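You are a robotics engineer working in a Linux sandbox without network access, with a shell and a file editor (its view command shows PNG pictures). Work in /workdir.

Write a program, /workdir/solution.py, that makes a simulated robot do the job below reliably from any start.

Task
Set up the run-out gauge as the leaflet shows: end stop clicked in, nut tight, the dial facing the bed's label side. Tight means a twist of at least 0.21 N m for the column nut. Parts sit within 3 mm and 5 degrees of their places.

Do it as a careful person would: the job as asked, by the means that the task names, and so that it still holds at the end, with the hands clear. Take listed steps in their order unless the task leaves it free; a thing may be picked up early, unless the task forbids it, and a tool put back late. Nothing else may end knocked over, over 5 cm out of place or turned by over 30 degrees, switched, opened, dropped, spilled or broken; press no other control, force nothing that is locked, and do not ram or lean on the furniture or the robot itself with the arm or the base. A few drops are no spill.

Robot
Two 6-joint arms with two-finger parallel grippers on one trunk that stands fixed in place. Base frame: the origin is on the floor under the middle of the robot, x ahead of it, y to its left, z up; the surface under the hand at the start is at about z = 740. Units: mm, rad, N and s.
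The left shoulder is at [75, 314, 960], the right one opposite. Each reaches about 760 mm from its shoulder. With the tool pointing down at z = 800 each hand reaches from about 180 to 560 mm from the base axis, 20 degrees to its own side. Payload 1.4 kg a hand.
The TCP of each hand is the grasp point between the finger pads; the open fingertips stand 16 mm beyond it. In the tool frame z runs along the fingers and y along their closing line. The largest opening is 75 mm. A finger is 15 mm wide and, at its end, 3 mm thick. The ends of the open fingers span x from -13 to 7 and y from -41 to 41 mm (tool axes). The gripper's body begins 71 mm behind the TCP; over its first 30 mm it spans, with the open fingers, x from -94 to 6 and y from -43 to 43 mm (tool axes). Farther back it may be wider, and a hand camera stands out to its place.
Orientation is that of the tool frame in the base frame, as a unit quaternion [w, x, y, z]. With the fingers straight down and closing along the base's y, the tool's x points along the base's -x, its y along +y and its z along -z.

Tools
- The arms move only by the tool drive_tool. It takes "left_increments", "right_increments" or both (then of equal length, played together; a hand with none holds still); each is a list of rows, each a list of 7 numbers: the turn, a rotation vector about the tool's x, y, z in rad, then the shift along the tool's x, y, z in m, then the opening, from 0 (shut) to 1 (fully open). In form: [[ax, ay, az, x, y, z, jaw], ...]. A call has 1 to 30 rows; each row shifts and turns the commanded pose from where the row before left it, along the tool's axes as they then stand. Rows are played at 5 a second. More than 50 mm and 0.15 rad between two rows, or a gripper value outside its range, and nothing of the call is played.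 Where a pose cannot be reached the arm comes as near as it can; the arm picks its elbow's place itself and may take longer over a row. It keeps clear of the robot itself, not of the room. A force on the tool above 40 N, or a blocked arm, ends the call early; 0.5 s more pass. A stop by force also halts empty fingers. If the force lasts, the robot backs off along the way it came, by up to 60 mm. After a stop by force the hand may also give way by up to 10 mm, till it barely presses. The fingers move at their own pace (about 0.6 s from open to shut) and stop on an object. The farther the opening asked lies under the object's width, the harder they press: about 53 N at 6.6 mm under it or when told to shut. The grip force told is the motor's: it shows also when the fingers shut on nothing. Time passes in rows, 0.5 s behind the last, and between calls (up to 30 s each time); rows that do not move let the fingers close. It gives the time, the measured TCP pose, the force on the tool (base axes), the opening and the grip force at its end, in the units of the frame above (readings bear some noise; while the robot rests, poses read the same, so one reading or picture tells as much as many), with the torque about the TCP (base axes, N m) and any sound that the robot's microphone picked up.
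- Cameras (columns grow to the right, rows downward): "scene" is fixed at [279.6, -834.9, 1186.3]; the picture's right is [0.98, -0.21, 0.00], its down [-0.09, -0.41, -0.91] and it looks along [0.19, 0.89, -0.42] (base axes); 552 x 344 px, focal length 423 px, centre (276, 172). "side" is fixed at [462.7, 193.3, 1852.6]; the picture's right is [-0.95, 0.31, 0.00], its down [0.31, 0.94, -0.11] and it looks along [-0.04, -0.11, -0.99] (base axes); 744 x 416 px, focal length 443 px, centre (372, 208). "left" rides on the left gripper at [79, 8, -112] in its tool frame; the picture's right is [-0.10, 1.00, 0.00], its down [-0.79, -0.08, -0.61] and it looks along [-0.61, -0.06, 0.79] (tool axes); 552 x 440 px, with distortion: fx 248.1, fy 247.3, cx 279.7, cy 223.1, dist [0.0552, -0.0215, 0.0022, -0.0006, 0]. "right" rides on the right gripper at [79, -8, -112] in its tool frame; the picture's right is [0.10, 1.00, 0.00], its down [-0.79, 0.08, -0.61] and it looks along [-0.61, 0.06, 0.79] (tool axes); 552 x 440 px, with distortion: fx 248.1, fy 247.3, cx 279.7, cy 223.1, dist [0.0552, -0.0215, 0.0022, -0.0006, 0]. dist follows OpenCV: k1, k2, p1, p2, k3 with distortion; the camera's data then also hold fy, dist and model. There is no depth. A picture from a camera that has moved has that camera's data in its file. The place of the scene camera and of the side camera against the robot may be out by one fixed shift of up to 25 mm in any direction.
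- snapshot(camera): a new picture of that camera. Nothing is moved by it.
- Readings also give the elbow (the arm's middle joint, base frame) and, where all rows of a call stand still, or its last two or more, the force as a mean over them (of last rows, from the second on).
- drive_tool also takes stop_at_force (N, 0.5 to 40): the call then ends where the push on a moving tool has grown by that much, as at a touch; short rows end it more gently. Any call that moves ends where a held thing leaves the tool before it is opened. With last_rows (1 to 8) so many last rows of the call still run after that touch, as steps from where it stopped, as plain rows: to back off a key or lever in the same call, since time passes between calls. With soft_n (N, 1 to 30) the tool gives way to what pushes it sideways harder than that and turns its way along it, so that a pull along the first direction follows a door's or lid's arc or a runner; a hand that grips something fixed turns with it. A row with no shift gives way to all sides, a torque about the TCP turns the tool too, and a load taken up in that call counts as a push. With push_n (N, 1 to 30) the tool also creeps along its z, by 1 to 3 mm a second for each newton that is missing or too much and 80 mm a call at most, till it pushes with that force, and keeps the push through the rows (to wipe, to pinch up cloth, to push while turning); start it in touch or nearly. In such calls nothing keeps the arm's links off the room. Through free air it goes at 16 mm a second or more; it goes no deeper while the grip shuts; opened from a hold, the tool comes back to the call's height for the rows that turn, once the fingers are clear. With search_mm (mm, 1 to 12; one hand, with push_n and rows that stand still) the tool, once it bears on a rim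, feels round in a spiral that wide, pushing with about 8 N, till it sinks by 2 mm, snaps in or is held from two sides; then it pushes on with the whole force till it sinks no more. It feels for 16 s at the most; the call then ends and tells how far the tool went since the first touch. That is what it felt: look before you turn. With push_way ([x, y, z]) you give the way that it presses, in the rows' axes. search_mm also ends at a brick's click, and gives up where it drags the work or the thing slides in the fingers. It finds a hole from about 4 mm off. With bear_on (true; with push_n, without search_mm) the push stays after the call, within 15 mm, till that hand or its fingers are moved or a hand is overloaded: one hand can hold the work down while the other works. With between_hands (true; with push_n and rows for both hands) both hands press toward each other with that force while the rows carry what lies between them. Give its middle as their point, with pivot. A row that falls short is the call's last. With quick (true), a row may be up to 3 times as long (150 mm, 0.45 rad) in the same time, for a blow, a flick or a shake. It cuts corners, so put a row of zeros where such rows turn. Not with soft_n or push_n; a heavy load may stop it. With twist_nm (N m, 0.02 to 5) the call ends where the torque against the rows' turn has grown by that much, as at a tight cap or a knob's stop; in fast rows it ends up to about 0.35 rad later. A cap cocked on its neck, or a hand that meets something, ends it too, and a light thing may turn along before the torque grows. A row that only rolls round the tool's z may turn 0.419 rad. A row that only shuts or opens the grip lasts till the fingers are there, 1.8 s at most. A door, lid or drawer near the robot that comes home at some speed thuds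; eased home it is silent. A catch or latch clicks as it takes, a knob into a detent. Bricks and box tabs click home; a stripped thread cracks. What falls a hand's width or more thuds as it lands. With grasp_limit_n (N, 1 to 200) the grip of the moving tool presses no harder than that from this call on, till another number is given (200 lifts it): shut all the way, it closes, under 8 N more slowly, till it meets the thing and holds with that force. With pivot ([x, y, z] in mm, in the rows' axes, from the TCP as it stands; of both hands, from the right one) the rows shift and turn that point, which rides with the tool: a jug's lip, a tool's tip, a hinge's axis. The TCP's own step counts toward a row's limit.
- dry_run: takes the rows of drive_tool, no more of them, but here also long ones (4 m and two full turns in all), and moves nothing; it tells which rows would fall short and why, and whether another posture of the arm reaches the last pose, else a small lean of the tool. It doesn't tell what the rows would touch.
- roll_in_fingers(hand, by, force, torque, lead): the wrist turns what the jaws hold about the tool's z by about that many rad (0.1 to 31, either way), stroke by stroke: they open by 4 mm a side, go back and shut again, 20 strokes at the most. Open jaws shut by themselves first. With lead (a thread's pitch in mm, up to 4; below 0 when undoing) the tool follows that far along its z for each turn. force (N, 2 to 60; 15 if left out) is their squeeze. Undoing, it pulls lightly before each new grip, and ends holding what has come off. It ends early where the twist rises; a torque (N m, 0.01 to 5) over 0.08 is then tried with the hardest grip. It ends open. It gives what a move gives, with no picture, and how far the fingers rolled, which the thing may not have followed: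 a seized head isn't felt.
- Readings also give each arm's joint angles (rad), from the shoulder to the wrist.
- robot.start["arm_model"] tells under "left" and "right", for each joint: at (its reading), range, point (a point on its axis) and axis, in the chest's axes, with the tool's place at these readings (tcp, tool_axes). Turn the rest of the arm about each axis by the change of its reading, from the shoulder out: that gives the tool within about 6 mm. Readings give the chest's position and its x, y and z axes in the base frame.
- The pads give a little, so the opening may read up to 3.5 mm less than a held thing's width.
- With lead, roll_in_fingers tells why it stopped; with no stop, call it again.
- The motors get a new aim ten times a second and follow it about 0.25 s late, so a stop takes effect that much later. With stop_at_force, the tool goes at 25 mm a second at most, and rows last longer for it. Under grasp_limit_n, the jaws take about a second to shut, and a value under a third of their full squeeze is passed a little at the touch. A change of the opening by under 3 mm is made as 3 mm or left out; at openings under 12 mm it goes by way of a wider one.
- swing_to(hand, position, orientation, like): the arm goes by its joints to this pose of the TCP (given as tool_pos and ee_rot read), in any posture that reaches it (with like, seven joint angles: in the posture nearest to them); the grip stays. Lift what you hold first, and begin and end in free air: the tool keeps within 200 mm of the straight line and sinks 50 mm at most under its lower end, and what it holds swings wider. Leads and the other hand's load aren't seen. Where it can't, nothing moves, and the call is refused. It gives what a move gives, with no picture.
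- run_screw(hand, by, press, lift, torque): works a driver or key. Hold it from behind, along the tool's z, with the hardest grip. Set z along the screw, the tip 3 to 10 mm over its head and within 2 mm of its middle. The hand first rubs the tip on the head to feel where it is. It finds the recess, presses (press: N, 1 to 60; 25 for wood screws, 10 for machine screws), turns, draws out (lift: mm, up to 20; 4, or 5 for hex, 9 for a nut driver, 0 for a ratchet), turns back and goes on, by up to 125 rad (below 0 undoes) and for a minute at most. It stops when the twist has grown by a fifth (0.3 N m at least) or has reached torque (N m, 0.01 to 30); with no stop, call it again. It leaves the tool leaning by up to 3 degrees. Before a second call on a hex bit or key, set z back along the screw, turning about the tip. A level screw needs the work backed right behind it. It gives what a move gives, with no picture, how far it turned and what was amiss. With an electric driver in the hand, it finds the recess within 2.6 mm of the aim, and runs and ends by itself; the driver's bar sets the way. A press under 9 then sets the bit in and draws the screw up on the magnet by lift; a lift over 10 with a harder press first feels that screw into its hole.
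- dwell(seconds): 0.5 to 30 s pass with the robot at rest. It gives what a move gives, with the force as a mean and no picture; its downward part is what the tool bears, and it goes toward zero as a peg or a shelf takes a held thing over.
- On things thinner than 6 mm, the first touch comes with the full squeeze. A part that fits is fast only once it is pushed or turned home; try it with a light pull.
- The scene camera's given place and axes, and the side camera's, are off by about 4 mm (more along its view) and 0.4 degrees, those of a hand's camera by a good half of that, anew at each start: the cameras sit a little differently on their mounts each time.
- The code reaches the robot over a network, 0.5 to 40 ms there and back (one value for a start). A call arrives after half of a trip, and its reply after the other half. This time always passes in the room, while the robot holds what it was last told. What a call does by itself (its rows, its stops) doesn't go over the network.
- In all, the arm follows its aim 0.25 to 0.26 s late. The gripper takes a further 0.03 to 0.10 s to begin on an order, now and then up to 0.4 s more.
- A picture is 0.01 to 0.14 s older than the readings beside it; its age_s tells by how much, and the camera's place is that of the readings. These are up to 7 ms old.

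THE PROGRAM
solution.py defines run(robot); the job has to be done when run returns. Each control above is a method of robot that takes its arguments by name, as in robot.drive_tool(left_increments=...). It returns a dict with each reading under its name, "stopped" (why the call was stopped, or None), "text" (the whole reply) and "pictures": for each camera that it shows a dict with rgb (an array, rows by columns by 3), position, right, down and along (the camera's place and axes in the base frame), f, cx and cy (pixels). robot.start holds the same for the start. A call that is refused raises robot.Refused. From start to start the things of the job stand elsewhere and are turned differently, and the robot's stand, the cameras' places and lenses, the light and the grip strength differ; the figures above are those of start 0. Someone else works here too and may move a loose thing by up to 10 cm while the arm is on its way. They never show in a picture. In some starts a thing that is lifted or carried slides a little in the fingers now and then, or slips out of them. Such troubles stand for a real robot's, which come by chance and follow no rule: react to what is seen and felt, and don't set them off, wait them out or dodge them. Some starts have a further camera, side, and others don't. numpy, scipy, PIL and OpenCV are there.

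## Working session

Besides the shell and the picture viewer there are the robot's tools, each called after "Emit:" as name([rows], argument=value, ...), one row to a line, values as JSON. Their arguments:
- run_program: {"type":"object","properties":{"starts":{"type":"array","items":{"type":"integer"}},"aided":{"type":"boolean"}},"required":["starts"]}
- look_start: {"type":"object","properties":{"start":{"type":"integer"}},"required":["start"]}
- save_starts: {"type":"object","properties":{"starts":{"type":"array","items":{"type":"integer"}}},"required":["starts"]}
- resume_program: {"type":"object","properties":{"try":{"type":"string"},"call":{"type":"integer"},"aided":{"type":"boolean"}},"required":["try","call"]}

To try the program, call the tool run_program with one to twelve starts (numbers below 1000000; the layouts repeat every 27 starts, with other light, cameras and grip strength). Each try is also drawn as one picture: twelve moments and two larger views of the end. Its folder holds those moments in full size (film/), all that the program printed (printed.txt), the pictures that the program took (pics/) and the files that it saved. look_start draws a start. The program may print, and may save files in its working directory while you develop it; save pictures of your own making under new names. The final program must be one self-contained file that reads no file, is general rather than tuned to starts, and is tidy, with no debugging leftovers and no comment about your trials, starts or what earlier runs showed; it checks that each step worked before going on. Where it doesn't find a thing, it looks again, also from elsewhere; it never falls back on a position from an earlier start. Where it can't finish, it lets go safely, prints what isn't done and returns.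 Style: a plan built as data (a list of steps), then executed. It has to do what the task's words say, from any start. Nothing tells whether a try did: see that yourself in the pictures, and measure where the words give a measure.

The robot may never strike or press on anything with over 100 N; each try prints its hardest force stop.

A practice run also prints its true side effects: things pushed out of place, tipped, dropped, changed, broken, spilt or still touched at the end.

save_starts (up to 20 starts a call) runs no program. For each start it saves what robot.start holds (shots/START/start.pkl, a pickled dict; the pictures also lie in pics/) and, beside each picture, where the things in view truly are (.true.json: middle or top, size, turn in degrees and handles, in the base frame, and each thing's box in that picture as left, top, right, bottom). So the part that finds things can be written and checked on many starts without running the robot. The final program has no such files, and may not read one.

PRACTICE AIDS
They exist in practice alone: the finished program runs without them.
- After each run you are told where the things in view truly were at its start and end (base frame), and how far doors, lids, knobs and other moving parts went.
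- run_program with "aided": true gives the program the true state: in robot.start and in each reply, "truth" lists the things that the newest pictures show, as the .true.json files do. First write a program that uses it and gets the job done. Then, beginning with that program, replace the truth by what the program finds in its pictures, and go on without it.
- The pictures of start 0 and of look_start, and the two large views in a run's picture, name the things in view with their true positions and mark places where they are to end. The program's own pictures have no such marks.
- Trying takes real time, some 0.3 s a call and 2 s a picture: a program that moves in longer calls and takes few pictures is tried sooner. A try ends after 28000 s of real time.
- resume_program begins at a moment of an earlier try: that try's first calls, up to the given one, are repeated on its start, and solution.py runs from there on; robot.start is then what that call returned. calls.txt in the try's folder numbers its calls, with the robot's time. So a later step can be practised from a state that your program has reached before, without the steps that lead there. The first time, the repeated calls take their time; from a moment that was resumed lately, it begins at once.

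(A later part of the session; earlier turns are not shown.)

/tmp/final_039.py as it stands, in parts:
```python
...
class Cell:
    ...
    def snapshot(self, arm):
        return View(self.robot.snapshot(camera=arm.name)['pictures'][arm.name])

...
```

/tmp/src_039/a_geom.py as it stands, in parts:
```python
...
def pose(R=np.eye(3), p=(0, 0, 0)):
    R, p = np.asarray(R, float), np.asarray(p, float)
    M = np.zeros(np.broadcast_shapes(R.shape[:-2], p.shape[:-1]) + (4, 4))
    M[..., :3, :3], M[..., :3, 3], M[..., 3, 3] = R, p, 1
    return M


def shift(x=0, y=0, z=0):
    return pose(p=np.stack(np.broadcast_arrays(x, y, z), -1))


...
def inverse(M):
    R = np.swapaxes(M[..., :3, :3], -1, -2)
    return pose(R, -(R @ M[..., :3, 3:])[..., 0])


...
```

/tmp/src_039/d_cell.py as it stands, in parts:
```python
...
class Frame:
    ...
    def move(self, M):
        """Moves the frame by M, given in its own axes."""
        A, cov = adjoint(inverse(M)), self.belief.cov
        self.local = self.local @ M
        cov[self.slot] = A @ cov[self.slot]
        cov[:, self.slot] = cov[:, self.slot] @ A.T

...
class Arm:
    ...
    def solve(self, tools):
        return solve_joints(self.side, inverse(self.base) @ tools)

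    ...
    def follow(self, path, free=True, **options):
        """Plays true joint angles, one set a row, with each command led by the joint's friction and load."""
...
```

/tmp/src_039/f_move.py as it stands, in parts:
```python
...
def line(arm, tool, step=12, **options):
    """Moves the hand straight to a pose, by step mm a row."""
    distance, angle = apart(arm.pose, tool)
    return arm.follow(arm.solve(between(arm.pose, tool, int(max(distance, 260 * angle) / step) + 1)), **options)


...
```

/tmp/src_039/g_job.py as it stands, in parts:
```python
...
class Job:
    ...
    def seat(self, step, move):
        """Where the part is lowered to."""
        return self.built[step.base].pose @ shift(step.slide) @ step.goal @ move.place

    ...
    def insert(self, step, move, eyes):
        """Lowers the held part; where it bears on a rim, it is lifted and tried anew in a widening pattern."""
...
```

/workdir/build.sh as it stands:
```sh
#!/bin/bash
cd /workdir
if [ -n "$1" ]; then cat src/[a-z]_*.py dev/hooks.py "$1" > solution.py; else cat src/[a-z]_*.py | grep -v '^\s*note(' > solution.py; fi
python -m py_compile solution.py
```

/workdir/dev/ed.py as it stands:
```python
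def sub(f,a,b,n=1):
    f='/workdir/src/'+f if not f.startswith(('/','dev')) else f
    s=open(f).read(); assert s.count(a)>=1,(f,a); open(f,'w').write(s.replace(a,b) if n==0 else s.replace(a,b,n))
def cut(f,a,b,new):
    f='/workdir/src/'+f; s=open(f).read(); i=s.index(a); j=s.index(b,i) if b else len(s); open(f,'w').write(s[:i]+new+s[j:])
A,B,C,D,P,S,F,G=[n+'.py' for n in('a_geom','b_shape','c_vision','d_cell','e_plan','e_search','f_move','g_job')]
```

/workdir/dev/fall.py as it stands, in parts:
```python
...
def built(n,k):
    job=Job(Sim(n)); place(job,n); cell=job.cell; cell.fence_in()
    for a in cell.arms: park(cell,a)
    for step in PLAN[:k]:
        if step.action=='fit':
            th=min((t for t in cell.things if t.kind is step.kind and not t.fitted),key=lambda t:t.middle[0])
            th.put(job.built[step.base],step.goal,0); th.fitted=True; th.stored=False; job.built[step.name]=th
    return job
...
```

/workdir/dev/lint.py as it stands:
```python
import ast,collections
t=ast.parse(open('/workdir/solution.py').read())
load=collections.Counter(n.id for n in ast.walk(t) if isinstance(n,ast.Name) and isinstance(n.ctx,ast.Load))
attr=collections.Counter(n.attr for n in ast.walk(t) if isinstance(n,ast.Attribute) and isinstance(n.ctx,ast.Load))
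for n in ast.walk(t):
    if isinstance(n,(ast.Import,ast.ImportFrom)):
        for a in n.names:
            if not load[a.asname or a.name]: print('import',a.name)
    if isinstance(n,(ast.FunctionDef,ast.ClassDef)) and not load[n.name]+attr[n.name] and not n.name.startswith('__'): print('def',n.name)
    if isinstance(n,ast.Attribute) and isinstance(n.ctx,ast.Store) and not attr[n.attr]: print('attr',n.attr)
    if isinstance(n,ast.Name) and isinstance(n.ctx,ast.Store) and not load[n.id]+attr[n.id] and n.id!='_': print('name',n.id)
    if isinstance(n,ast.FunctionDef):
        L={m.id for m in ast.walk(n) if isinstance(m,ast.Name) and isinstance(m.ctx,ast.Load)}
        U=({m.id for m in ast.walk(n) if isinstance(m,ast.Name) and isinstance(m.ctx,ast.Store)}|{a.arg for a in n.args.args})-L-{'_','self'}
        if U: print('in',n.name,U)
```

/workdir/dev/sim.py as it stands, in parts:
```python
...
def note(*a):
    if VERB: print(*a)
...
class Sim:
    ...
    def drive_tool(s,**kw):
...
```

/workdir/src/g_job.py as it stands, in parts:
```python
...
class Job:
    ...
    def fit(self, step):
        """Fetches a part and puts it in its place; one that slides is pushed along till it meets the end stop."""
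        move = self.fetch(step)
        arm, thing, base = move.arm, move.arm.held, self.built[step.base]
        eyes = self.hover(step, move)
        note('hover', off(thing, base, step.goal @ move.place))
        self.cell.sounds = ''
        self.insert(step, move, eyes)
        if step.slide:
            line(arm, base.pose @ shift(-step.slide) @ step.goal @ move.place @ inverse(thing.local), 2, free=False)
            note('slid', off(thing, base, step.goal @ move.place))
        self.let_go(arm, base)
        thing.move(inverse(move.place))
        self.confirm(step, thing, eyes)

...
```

```bash
cd /workdir && ls runs/039_start303/pics/*.png | wc -l; ls runs/039_start303/pics/*.png | head -3; grep -n snapshot runs/039_start303/calls.txt | awk '{printf "%d:%s ", NR-1, $2}'; ls runs/039_start303/film; cat runs/039_start303/pics/760_right.json | head -c 600
```

```text
224
runs/039_start303/pics/000_left.png
runs/039_start303/pics/000_right.png
runs/039_start303/pics/000_scene.png
0:7.2 1:10.7 2:13.5 3:16.7 4:21.8 5:24.4 6:26.9 7:29.0 8:36.5 9:38.5 10:39.8 11:41.0 12:43.8 13:47.5 14:52.4 15:52.5 16:53.7 17:53.9 18:62.6 19:62.8 20:71.2 21:73.2 22:74.5 23:75.7 24:78.6 25:84.0 26:88.4 27:88.5 28:89.7 29:89.9 30:98.6 31:98.7 32:108.4 33:110.5 34:111.7 35:113.0 36:116.1 37:119.0 38:123.9 39:124.0 40:125.0 41:125.2 42:141.5 43:141.7 44:150.3 45:152.4 46:153.6 47:156.4 48:159.5 49:162.2 50:167.0 51:167.2 52:168.2 53:168.3 54:189.6 55:189.8 56:198.1 57:200.1 58:201.3 59:204.0 60:209.1 61:213.0 62:216.9 63:217.0 64:218.1 65:218.2 66:231.9 67:232.1 68:240.4 69:242.4 70:243.7 71:244.7 72:252.3 73:257.2 74:266.7 75:275.8 76:278.6 77:279.8 78:281.0 79:284.2 80:288.1 81:288.5 82:289.5 83:305.8 84:316.8 85:319.7 86:320.9 87:322.8 88:325.6 89:330.1 90:333.2 91:333.3 92:334.7 93:334.8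 94:348.6 95:348.7 96:359.4 97:362.5 98:371.6 99:380.1 100:382.2 101:383.4 102:384.6 103:387.7 104:391.4 105:395.9 106:396.0 107:397.3 108:397.5 109:413.8 110:413.9 111:425.1 112:427.2 113:429.3 114:432.0 115:434.9 116:437.4 117:441.1 118:441.2 119:442.5 120:442.7 121:456.4 122:456.6 123:463.2 124:470.6 125:472.6 126:473.8 127:475.7 128:478.4 129:483.5 130:489.9 131:490.0 132:491.3 133:491.4 134:510.5 135:510.6 136:522.5 137:525.2 138:527.8 139:530.4 140:534.1 141:538.3 142:543.0 143:543.1 144:544.3 145:544.5 146:555.7 147:555.8 148:564.7 149:572.6 150:585.7 151:600.3 152:614.5 153:627.0 154:640.9 155:653.9 156:666.9 157:680.0 158:694.3 159:708.8 160:723.4 161:737.8 162:751.4 163:765.1 164:778.2 165:793.0 166:808.0 167:818.3 168:827.3 169:836.3 170:843.9 171:851.4 172:860.9 173:861.1 174:862.8 175:863.0 176:865.8 177:874.3 178:887.7 179:889.7 180:891.1 181:893.1 182:898.5 183:903.2 184:908.9 185:910.9 186:912.9 187:914.2 188:921.8 189:930.6 190:934.3 191:934.5 192:935.7 193:935.9 194:957.3 195:957.4 196:969.1 197:969.3 198:969.4 199:969.6 200:969.8 201:970.0 202:970.1 203:970.3 204:970.4 205:970.5 206:970.7 207:970.8 208:970.9 209:971.1 210:971.3 211:971.5 212:971.7 213:971.9 214:972.0 215:972.2 216:972.3 217:972.5 218:972.6 219:972.8 00_0s.png
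01_33s.png
02_73s.png
03_110s.png
04_167s.png
05_236s.png
06_330s.png
07_455s.png
08_634s.png
09_745s.png
10_874s.png
11_982s.png
{"position": [323.0, 12.5, 1038.3], "right": [0.4459, 0.8535, 0.2698], "down": [0.5368, -0.4961, 0.6825], "along": [0.7163, -0.1595, -0.6793], "f": 248.1, "cx": 279.7, "cy": 223.1, "fy": 247.3, "dist": [0.0552, -0.0215, 0.0022, -0.0006, 0], "model": "radial", "age_s": 0.043}
```

```bash
cd /workdir && cat > /tmp/sheet.py <<'EOF'
import sys,glob,cv2,numpy as np
run=sys.argv[1]; ids=[int(a) for a in sys.argv[2:]]
fs=sorted(glob.glob(f'/workdir/runs/{run}/pics/*.png')); fs=[f for f in fs if '/000_' not in f]
ims=[]
for i in ids:
    im=cv2.imread(fs[i]); cv2.putText(im,f'{i} '+fs[i].split('/')[-1],(5,15),0,.5,(0,0,255),1); ims.append(im)
while len(ims)%3: ims.append(ims[0]*0)
cv2.imwrite('/tmp/sheet.png',np.vstack([np.hstack(ims[k:k+3]) for k in range(0,len(ims),3)]))
EOF
python /tmp/sheet.py 039_start303 121 122 135 147 195 197
```

```text
(no output)
```

View /tmp/sheet.png

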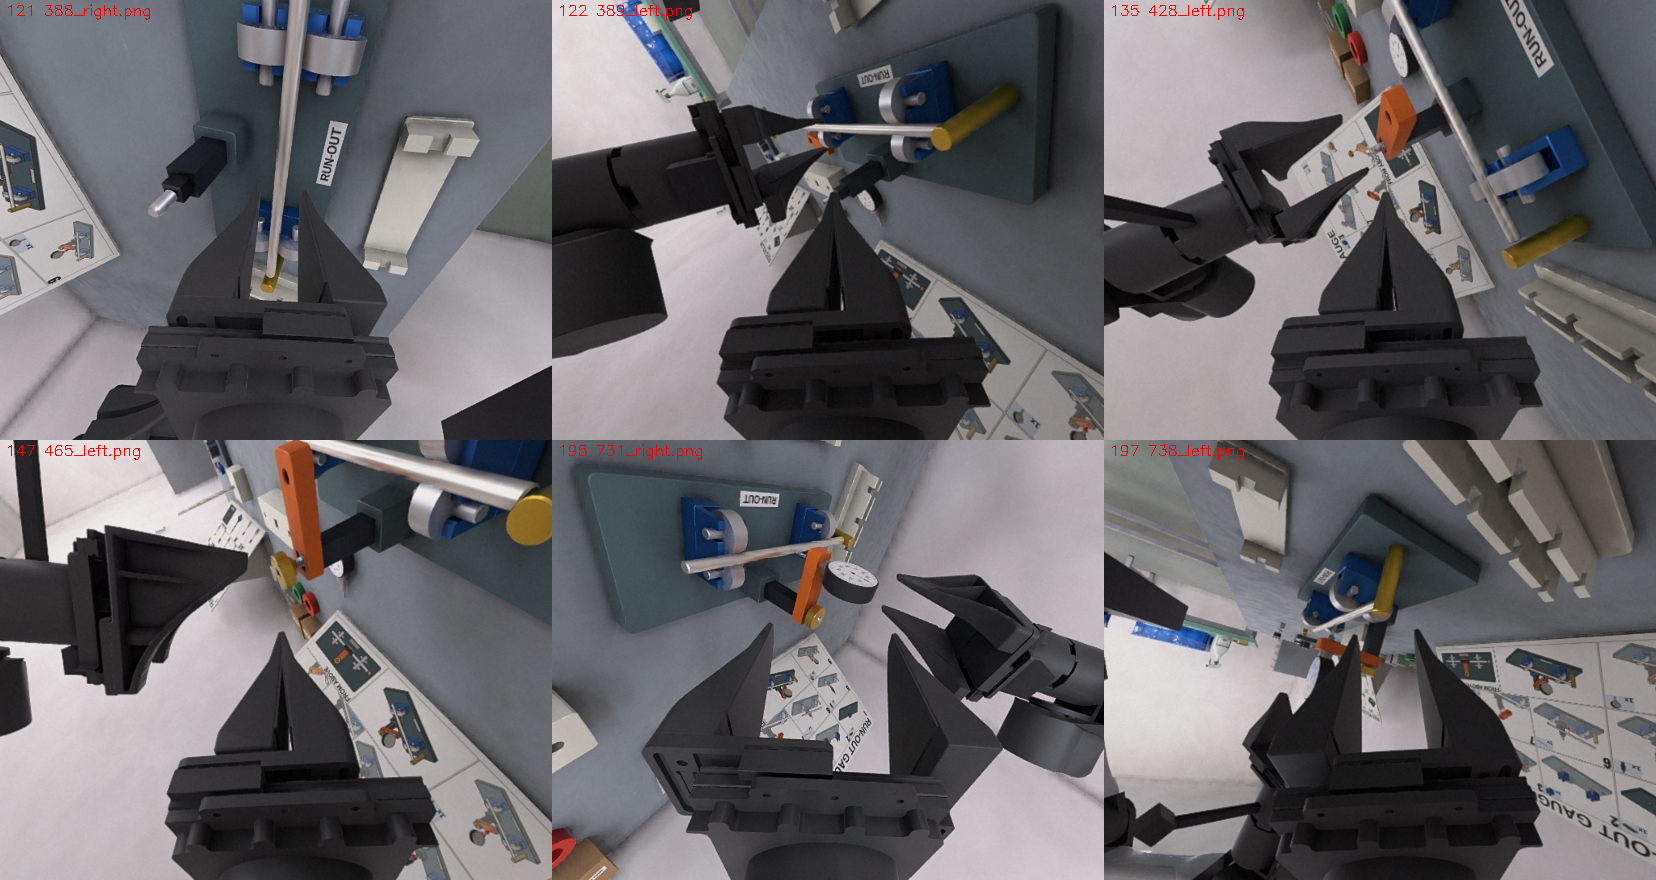

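```bash
cd /workdir && python - <<'EOF'
import cv2,numpy as np
p='runs/039_start303/pics/'
ims=[]
for f,cx,cy in (('388_right',270,280),('389_left',388,133),('428_left',408,245),('465_left',510,60)):
    im=cv2.imread(p+f+'.png'); im=cv2.copyMakeBorder(im,40,40,40,40,0); ims.append(cv2.resize(im[cy:cy+80,cx:cx+80],(320,320),interpolation=cv2.INTER_CUBIC))
cv2.imwrite('/tmp/sheet.png',np.hstack(ims))
EOF
awk '$2>440 && $2<458' runs/039_start303/calls.txt; cat dev/hooks.py | head -70
```

```text
333 441.1 s drive_tool
334 441.1 s snapshot
335 441.2 s snapshot
336 442.5 s drive_tool
337 442.5 s snapshot
338 442.7 s snapshot
339 445.5 s drive_tool
340 448.0 s drive_tool
341 450.5 s drive_tool
342 452.9 s drive_tool
343 453.8 s drive_tool
344 454.9 s drive_tool
345 456.4 s drive_tool
346 456.4 s snapshot
347 456.6 s snapshot


# ======================= dev hooks
import pickle, os, time, traceback, builtins
np.set_printoptions(precision=2,suppress=True,linewidth=200)
exec(open('/workdir/dev/draw.py').read())
class Logged:
    def __init__(s,robot):
        s.robot=robot; s.start=robot.start; s.Refused=robot.Refused; s.n=0; s.f=open('log.pkl','wb'); s.last=robot.start; s.truth=robot.start.get('truth'); s.dump('start',{},robot.start)
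    def dump(s,name,kw,r):
        r=dict(r)
        if r.get('pictures'): r['pictures']={c:{**p,'rgb':cv2.imencode('.png',p['rgb'])[1]} for c,p in r['pictures'].items() if c in('left','right')}
        pickle.dump((name,kw,r),s.f); s.f.flush()
    def __getattr__(s,name):
        def call(**kw):
            r=getattr(s.robot,name)(**kw); s.n+=1; s.dump(name,kw,r)
            if name=='dry_run':
                if 'short' in r['text']: note('dry',r['text'][:160])
            elif name!='snapshot': s.last=r
            elif r.get('truth'): s.truth=r['truth']
            return r
        return call
class Pk(pickle.Pickler):
    def persistent_id(s,o):
        if isinstance(o,Logged): return 'robot'
        if isinstance(o,dict) and 'left_tool_pos' in o: return 'reply'
        if isinstance(o,Kind): return 'K'+o.name
        if isinstance(o,Step): return 'P'+o.name
        if isinstance(o,Shape):
            for k in KINDS:
                if k.shape is o: return 'S'+k.name
class Un(pickle.Unpickler):
    def persistent_load(s,i):
        if i=='robot': return s.robot
        if i=='reply': return s.robot.start
        if i[0]=='P': return [p for p in PLAN if p.name==i[1:]][0]
        k=[k for k in KINDS if k.name==i[1:]][0]
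        return k if i[0]=='K' else k.shape
    def find_class(s,m,n): return globals()[n] if n in('Job','Cell','Arm','Thing','Frame','Filter','Move') else super().find_class(m,n)
KINDS=[BED,RACK,REST,HOLDER,STAND,ROLLER,STOP,COLUMN,BAR,DIAL_ARM,NUT,DIAL]
import types, sys
_m=types.ModuleType('solmod'); sys.modules['solmod']=_m
for _c in (Job,Cell,Arm,Thing,Frame,Filter,Move): _c.__module__='solmod'; setattr(_m,_c.__name__,_c)
NOTE=open('notes.txt','w'); R=[None]; T0=time.time()
def fmt(a):
    if isinstance(a,(float,np.floating)): return '%.2f'%a
    if isinstance(a,(list,np.ndarray)) and len(a) and isinstance(a[0],(float,np.floating)): return '['+' '.join('%.1f'%x for x in a)+']'
    return str(a)
def note(*a): print('%4d'%(R[0].n if R[0] else 0),*map(fmt,a),file=NOTE,flush=True)
def save_state(job,tag):
    Pk(open('state_%s.pkl'%tag,'wb')).dump(job); note('== state',tag,'call',R[0].n+R[0].base,'real %.0fs'%(time.time()-T0))
    open('state_%s.call'%tag,'w').write(str(R[0].n+R[0].base))
def load_state(robot,path):
    u=Un(open(path,'rb')); u.robot=robot; robot.base=int(open(path.replace('.pkl','.call')).read()); return u.load()
os.makedirs('ov',exist_ok=True)
_observe=Cell.observe
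def observe(self,arm,view=None,last=(),within=380):
    view=view or self.snapshot(arm); before={t:inverse(arm.camera.pose)@t.pose for t in last}
    fits=_observe(self,arm,view,last,within)
    cv2.imwrite('ov/%04d.jpg'%R[0].n,overlay(self,arm,view,2,fits),[cv2.IMWRITE_JPEG_QUALITY,88])
    note('   see',arm.name[0],' '.join('%s %s'%(t.kind.name.split()[-1],'%.2f/%.2f d%.1f'%(fits[t].found,fits[t].shown,t.kind.distance(before[t],fits[t].pose)) if fits.get(t) else 'none') for t in last))
    return fits
Cell.observe=observe
_pick=Job.pick
def pick(self,thing,move,*a):
    note('pick',thing.kind.name,move.arm.name,'cost',move.cost,'tilt %.0f'%(np.arccos(-(thing.pose@move.tool)[2,2])/DEG),'w',move.width,'at',thing.middle); _pick(self,thing,move,*a)
    note('held, off plan',to_vector(move.tool@thing.local)/[1,1,1,DEG,DEG,DEG],'opening',move.arm.opening)
Job.pick=pick
def begin(robot):
    robot=R[0]=Logged(robot); robot.base=0; return robot
```

View /tmp/sheet.png

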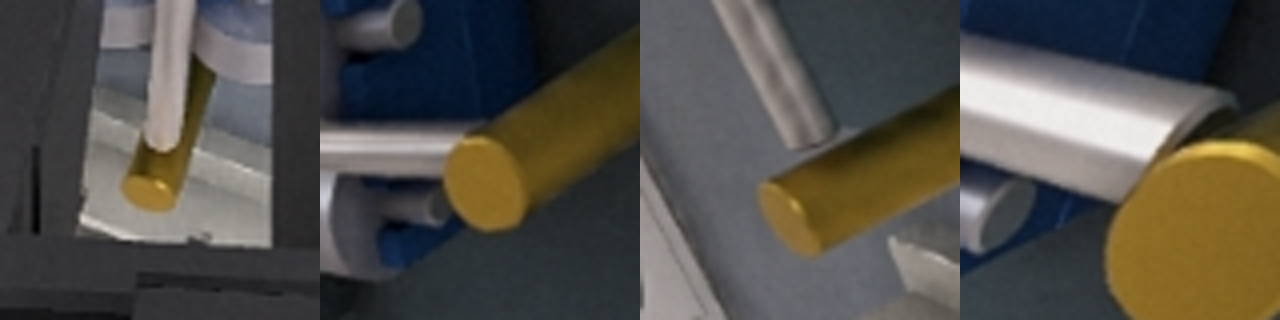

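```bash
cd /workdir && for s in 301 305; do grep -n snapshot runs/039_start$s/calls.txt | awk '$2>370 && $2<500 {printf "%d:%s ", NR-1, $2}'; echo; done; grep -n "misfit" -A8 src/g_job.py | head -12; sed -n 70,120p dev/hooks.py; cat dev/r1.py
```

```text
105:391.3 106:391.5 107:405.1 108:407.2 109:408.4 110:411.1 111:414.8 112:417.9 113:423.2 114:423.4 115:425.4 116:425.5 117:436.8 118:436.9 119:449.2 120:451.3 121:452.6 122:453.8 123:456.9 124:458.0 125:461.9 126:462.1 127:463.2 128:463.3 129:477.8 130:477.9 131:483.8 132:488.6 133:490.6 134:491.8 135:493.1 136:498.0 
105:377.1 106:377.3 107:390.0 108:392.0 109:393.3 110:395.2 111:398.2 112:401.1 113:406.2 114:406.4 115:407.4 116:407.6 117:421.6 118:421.8 119:432.9 120:436.4 121:437.6 122:440.2 123:443.9 124:445.0 125:448.5 126:448.6 127:449.7 128:449.8 129:463.6 130:463.8 131:471.2 132:478.1 133:480.8 134:482.0 135:484.6 136:487.3 137:492.2 138:496.7 139:496.8 140:498.0 141:498.2 
385:    def misfit(self, step, thing):
386-        """How far a thing is from the step's goal, and at what angle; sideways its seat leaves it no room."""
387-        base = self.built[step.base].pose
388-        goals = base @ step.goal @ thing.kind.symmetry
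389-        goal = goals[np.einsum('nij,ij->n', goals[:, :3, :3], thing.pose[:3, :3]).argmax()]
390-        x, y, z = (thing.pose - goal)[:3, 3] @ base[:3, :3]
391-        x, z = (max(x, 0), z / 2) if step.slide else (x / 2, z)
392-        angles = to_vector(inverse(goal) @ thing.pose)[3:5 if thing.kind.round else 6]
393-        return np.linalg.norm([x, y / 2, max(z, 0)]), np.linalg.norm(angles)
--
399:        distance, angle = self.misfit(step, thing)
400-        note('confirm', distance, angle / DEG, [f.found for f in fits], off(thing, base, step.goal))
    robot=R[0]=Logged(robot); robot.base=0; return robot
def resume(robot,run,tag):
    robot=begin(robot); job=load_state(robot,glob.glob(f'/workdir/runs/{run}*/state_{tag}.pkl')[0])
    for t in job.cell.things:
        if not hasattr(t,'stored'): t.stored=isinstance(t.parent,Thing) and not t.fitted
        if not hasattr(t,'nudged'): t.nudged=False
    for a in job.cell.arms: a.failed=[]; a.reply=robot.start
    job.cell.attempt=None
    return job
import glob
def off(thing,base,goal): return to_vector(inverse(base.pose@goal)@thing.pose)/[1,1,1,DEG,DEG,DEG]
def words(r): return ' | '.join(l for l in r['text'].split('\n') if not l.startswith(('left','right','chest','time','stops so')))[:400]
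def guarded(f):
    def run(robot):
        try: f(robot)
        except Exception: note(traceback.format_exc()); print(traceback.format_exc()[-200:])
    return run
def truth_of(cell,*names):
    T=cell.robot.truth or []
    return ' '.join('%s:%s,%s,%s'%(t['name'].split()[-1],[int(x) for x in t['centre']],int(t['yaw']),t['tilt']) for t in T if t['name'] in names)
def _log(name):
    f=getattr(Job,name)
    def g(s,*a): note('>>',name); return f(s,*a)
    setattr(Job,name,g)
for _n in ('nudge','set_down','hand_over','search'): _log(_n)
def go(job,first=0,last=99):
    try:
        for i,step in list(enumerate(PLAN))[first:last]:
            note('## step',i,step); job.do(step); save_state(job,i+1)
        print('DONE')
    except Trouble as e: note('GAVE UP',e); print('GAVE UP',step,e)
    if last==99: job.withdraw()
    note('end real %.0fs'%(time.time()-T0))
@guarded
def run(robot):
    go(Job(begin(robot)))
```

```bash
cd /workdir && python /tmp/sheet.py 039_start301 117 118 130 && cp /tmp/sheet.png /tmp/s1.png && python /tmp/sheet.py 039_start305 117 118 130 && python -c "
import cv2,numpy as np
cv2.imwrite('/tmp/sheet.png',np.vstack([cv2.imread('/tmp/s1.png'),cv2.imread('/tmp/sheet.png')]))"
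```

```text
(no output)
```

View /tmp/sheet.png

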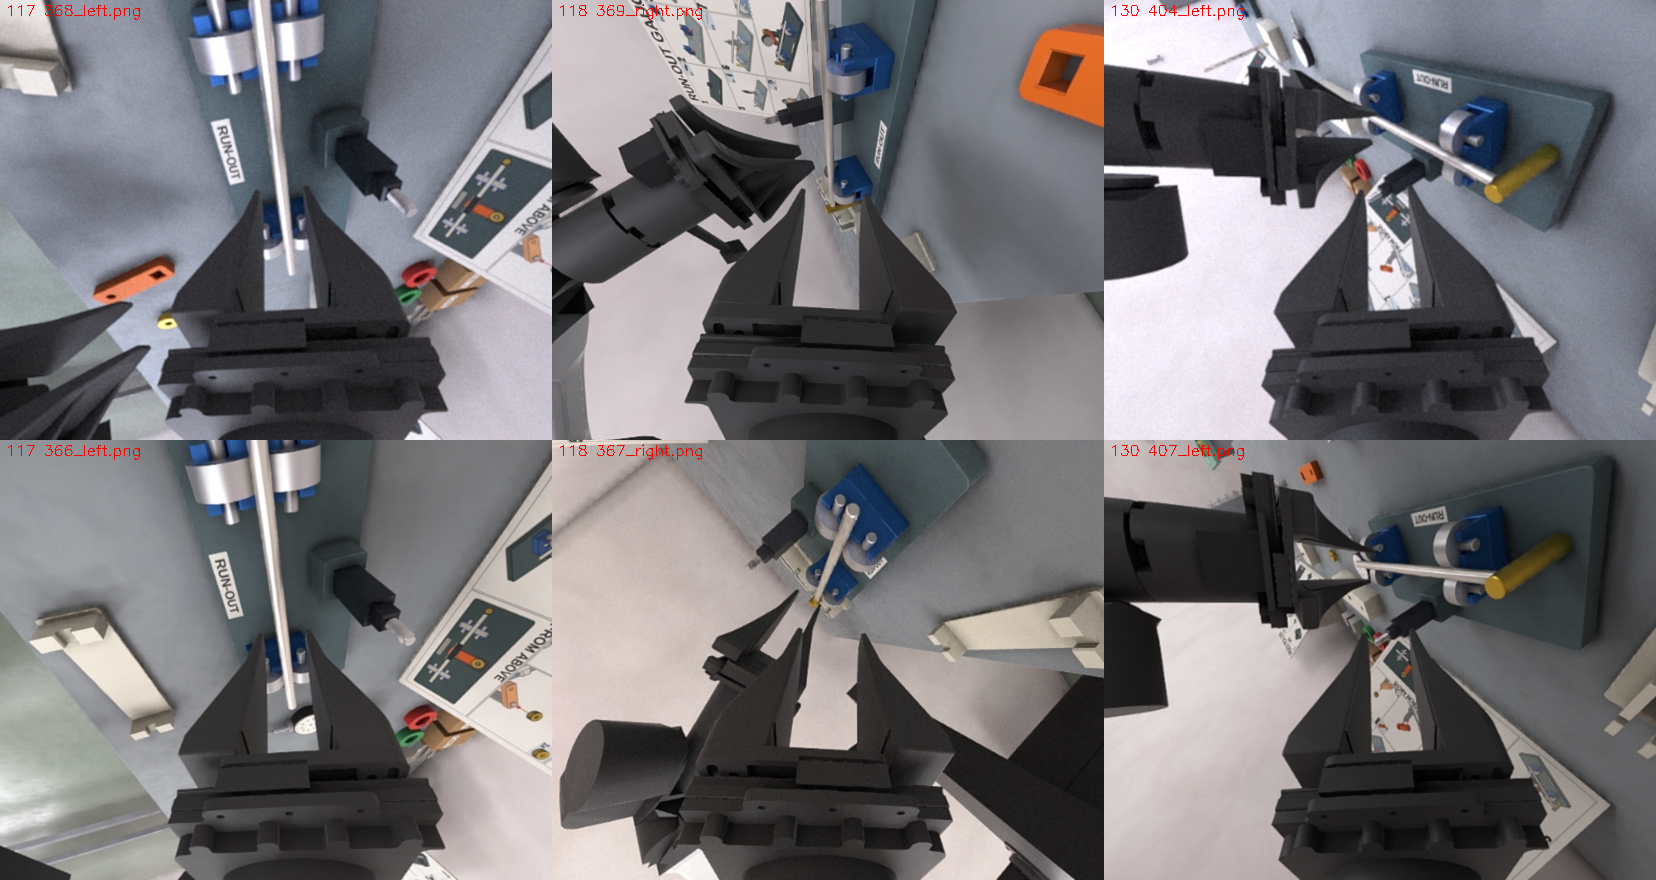

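```bash
cd /workdir; cat > solution.py <<'EOF'
import numpy as np
def show(robot, tag):
    T={}
    for c in ('scene','right','left'):
        for t in robot.snapshot(camera=c).get('truth',[]): T[t['name']]=t
    b=T['gauge bed']
    print(tag,[(n,T[n]['centre'],T[n].get('tilt')) for n in ('test bar','brass end stop') if n in T], b['centre'])
def run(robot):
    s=robot.start
    print(s['right_tool_pos'],s['right_contact_force'],s['right_torque'])
    show(robot,'after slide')
    from scipy.spatial.transform import Rotation as R
    q=s['right_ee_rot']; M=R.from_quat([*q[1:],q[0]]).as_matrix()
    a=np.radians(-96); way=-np.array([np.cos(a),np.sin(a),0])
    for k in range(3):
        r=robot.drive_tool(right_increments=[[0,0,0,*map(float,M.T@way*.002),0]]*2)
        print(r['right_tool_pos'],r['right_contact_force'],r['right_torque'])
        show(robot,f'+{4*k+4}')
EOF
```

```text
(no output)
```

Emit:
resume_program(try="039_start303", call=342, aided=true)

```text
start 303: the program ran to its end; ended at 456 s after 15 calls; force stops 0; side effects: runout bar is still touched; picture: runs/040_start303/film.png
truly, at the start (base frame, mm): gauge bed middle [458.0, -13.0, 763.0], turned -96.0 degrees; roller stand middle [499.0, 334.0, 760.0], turned 59.0 degrees; roller stand middle [414.0, 320.0, 760.0], turned 97.0 degrees; steel roller middle [406.0, 232.0, 775.0], turned -105.0 degrees; steel roller middle [451.0, 220.0, 775.0], turned -105.0 degrees; steel roller middle [495.0, 208.0, 775.0], turned -105.0 degrees; steel roller middle [540.0, 196.0, 775.0], turned -105.0 degrees; square column middle [557.0, -309.0, 808.0], turned -93.0 degrees; test bar middle [335.0, 40.0, 764.0], turned -90.0 degrees; dial arm middle [475.0, -269.0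, 747.0], turned 162.0 degrees; small dial indicator middle [605.0, -150.0, 749.0], turned 90.0 degrees; brass end stop middle [560.0, -247.0, 805.0], turned -93.0 degrees; column nut middle [673.0, -337.0, 747.0], turned 20.0 degrees; nylon bar rest middle [335.0, 40.0, 753.0], turned -90.0 degrees; nylon gauge holder middle [557.0, -309.0, 761.0], turned -93.0 degrees; nylon roller holder middle [473.0, 214.0, 760.0], turned -105.0 degrees
truly, at the end (base frame, mm): gauge bed middle [458.0, -13.0, 763.0], turned -96.0 degrees; roller stand middle [429.0, -86.0, 778.0], turned 84.0 degrees; roller stand middle [444.0, 64.0, 778.0], turned 84.0 degrees; steel roller middle [460.0, 62.0, 793.0], turned -96.0 degrees; steel roller middle [427.0, 65.0, 793.0], turned -96.0 degrees; steel roller middle [446.0, -87.0, 793.0], turned -96.0 degrees; steel roller middle [412.0, -84.0, 793.0], turned -96.0 degrees; square column middle [494.0, -17.0, 812.0], turned -96.0 degrees; test bar middle [436.0, -10.0, 805.0], turned -96.0 degrees; dial arm middle [475.0, -269.0, 747.0], turned 162.0 degrees; small dial indicator middle [605.0, -150.0, 749.0], turned 90.0 degrees; brass end stop middle [449.0, 117.0, 781.0], turned -37.0 degrees; column nut middle [673.0, -337.0, 747.0], turned 20.0 degrees; nylon bar rest middle [335.0, 40.0, 753.0], turned -90.0 degrees; nylon roller holder middle [472.0, 213.0, 760.0], turned -105.0 degrees; nylon gauge holder middle [557.0, -309.0, 761.0], turned -93.0 degrees
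[429.3, 6.1, 821.9] [-2.0, -2.4, -1.6] [0.01, 0.04, 0.09]
after slide [('test bar', [436.0, -13.0, 805.0], 13), ('brass end stop', [449.0, 117.0, 781.0], 0)] [458.0, -13.0, 763.0]
[429.5, 8.8, 821.2] [-2.5, -4.5, 0.8] [0.08, -0.08, 0.06]
+4 [('test bar', [436.0, -10.0, 804.0], 14), ('brass end stop', [449.0, 117.0, 781.0], 0)] [458.0, -13.0, 763.0]
[429.0, 9.4, 821.5] [-1.6, -3.3, 0.9] [0.18, -0.05, 0.09]
+8 [('test bar', [436.0, -10.0, 805.0], 13), ('brass end stop', [449.0, 117.0, 781.0], 0)] [458.0, -13.0, 763.0]
[429.2, 9.7, 821.0] [-4.4, -4.8, 0.1] [0.08, -0.02, 0.11]
+12 [('test bar', [436.0, -10.0, 805.0], 13), ('brass end stop', [449.0, 117.0, 781.0], 0)] [458.0, -13.0, 763.0]
```

```bash
cd /workdir && cp solution.py dev/r13.py && cp /tmp/final_039.py solution.py
```

```text
(no output)
```

```bash
cd /workdir && cat > /tmp/e2.py <<'EOF'
import sys; sys.path.insert(0,'/workdir/dev')
from ed import *
sub(G,"""            line(arm, base.pose @ shift(-step.slide) @ step.goal @ move.place @ inverse(thing.local), 2, free=False)
""","""            self.slide_home(step, move)
""")
sub(G,"""    def misfit(self, step, thing):
""",'''    def slide_home(self, step, move):
        """Pushes the lowered part along the bed, past its goal and then on till it goes no farther."""
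        arm, way = move.arm, -self.built[step.base].pose[:3, 0]
        tool = pose(p=2 * step.slide * way) @ self.seat(step, move) @ inverse(arm.held.local)
        line(arm, tool, 2, free=False)
        for lead in (6, 12, 18):
            before = arm.pose
            arm.follow(arm.solve(pose(p=np.outer([lead - 3, lead], way)) @ tool), free=False)
            note('  push', (arm.pose - before)[:3, 3] @ way)
            if (arm.pose - before)[:3, 3] @ way < 1.5:
                break

    def misfit(self, step, thing):
''')
EOF
python /tmp/e2.py && export OMP_NUM_THREADS=1 && python dev/sim.py 6 15 -p -t | cut -c1-100; ./build.sh && python dev/lint.py; awk 'length>120' solution.py | wc -l; cp solution.py /tmp/final_041.py; rm -rf /tmp/src_041; cp -r src /tmp/src_041; md5sum solution.py
```

```text
6 ok 25s  stop15:R30>R31 colu19:R23>R23 bar9:L8>L17 arm26:R7[set_down]R arm26:R23>R23 nut28:R38>R36 
15 ok 46s  stop15:R38>R39 colu19:R38>R38 bar9:L8>L16[nudge holder [-38.  -3.] 0]R[nudge dial arm [-2
def survey
in survey {'step'}
def click_in
def tighten
def check
in check {'step'}
0
1ec80de711ae28ed5ba111bfb5382375  solution.py
```

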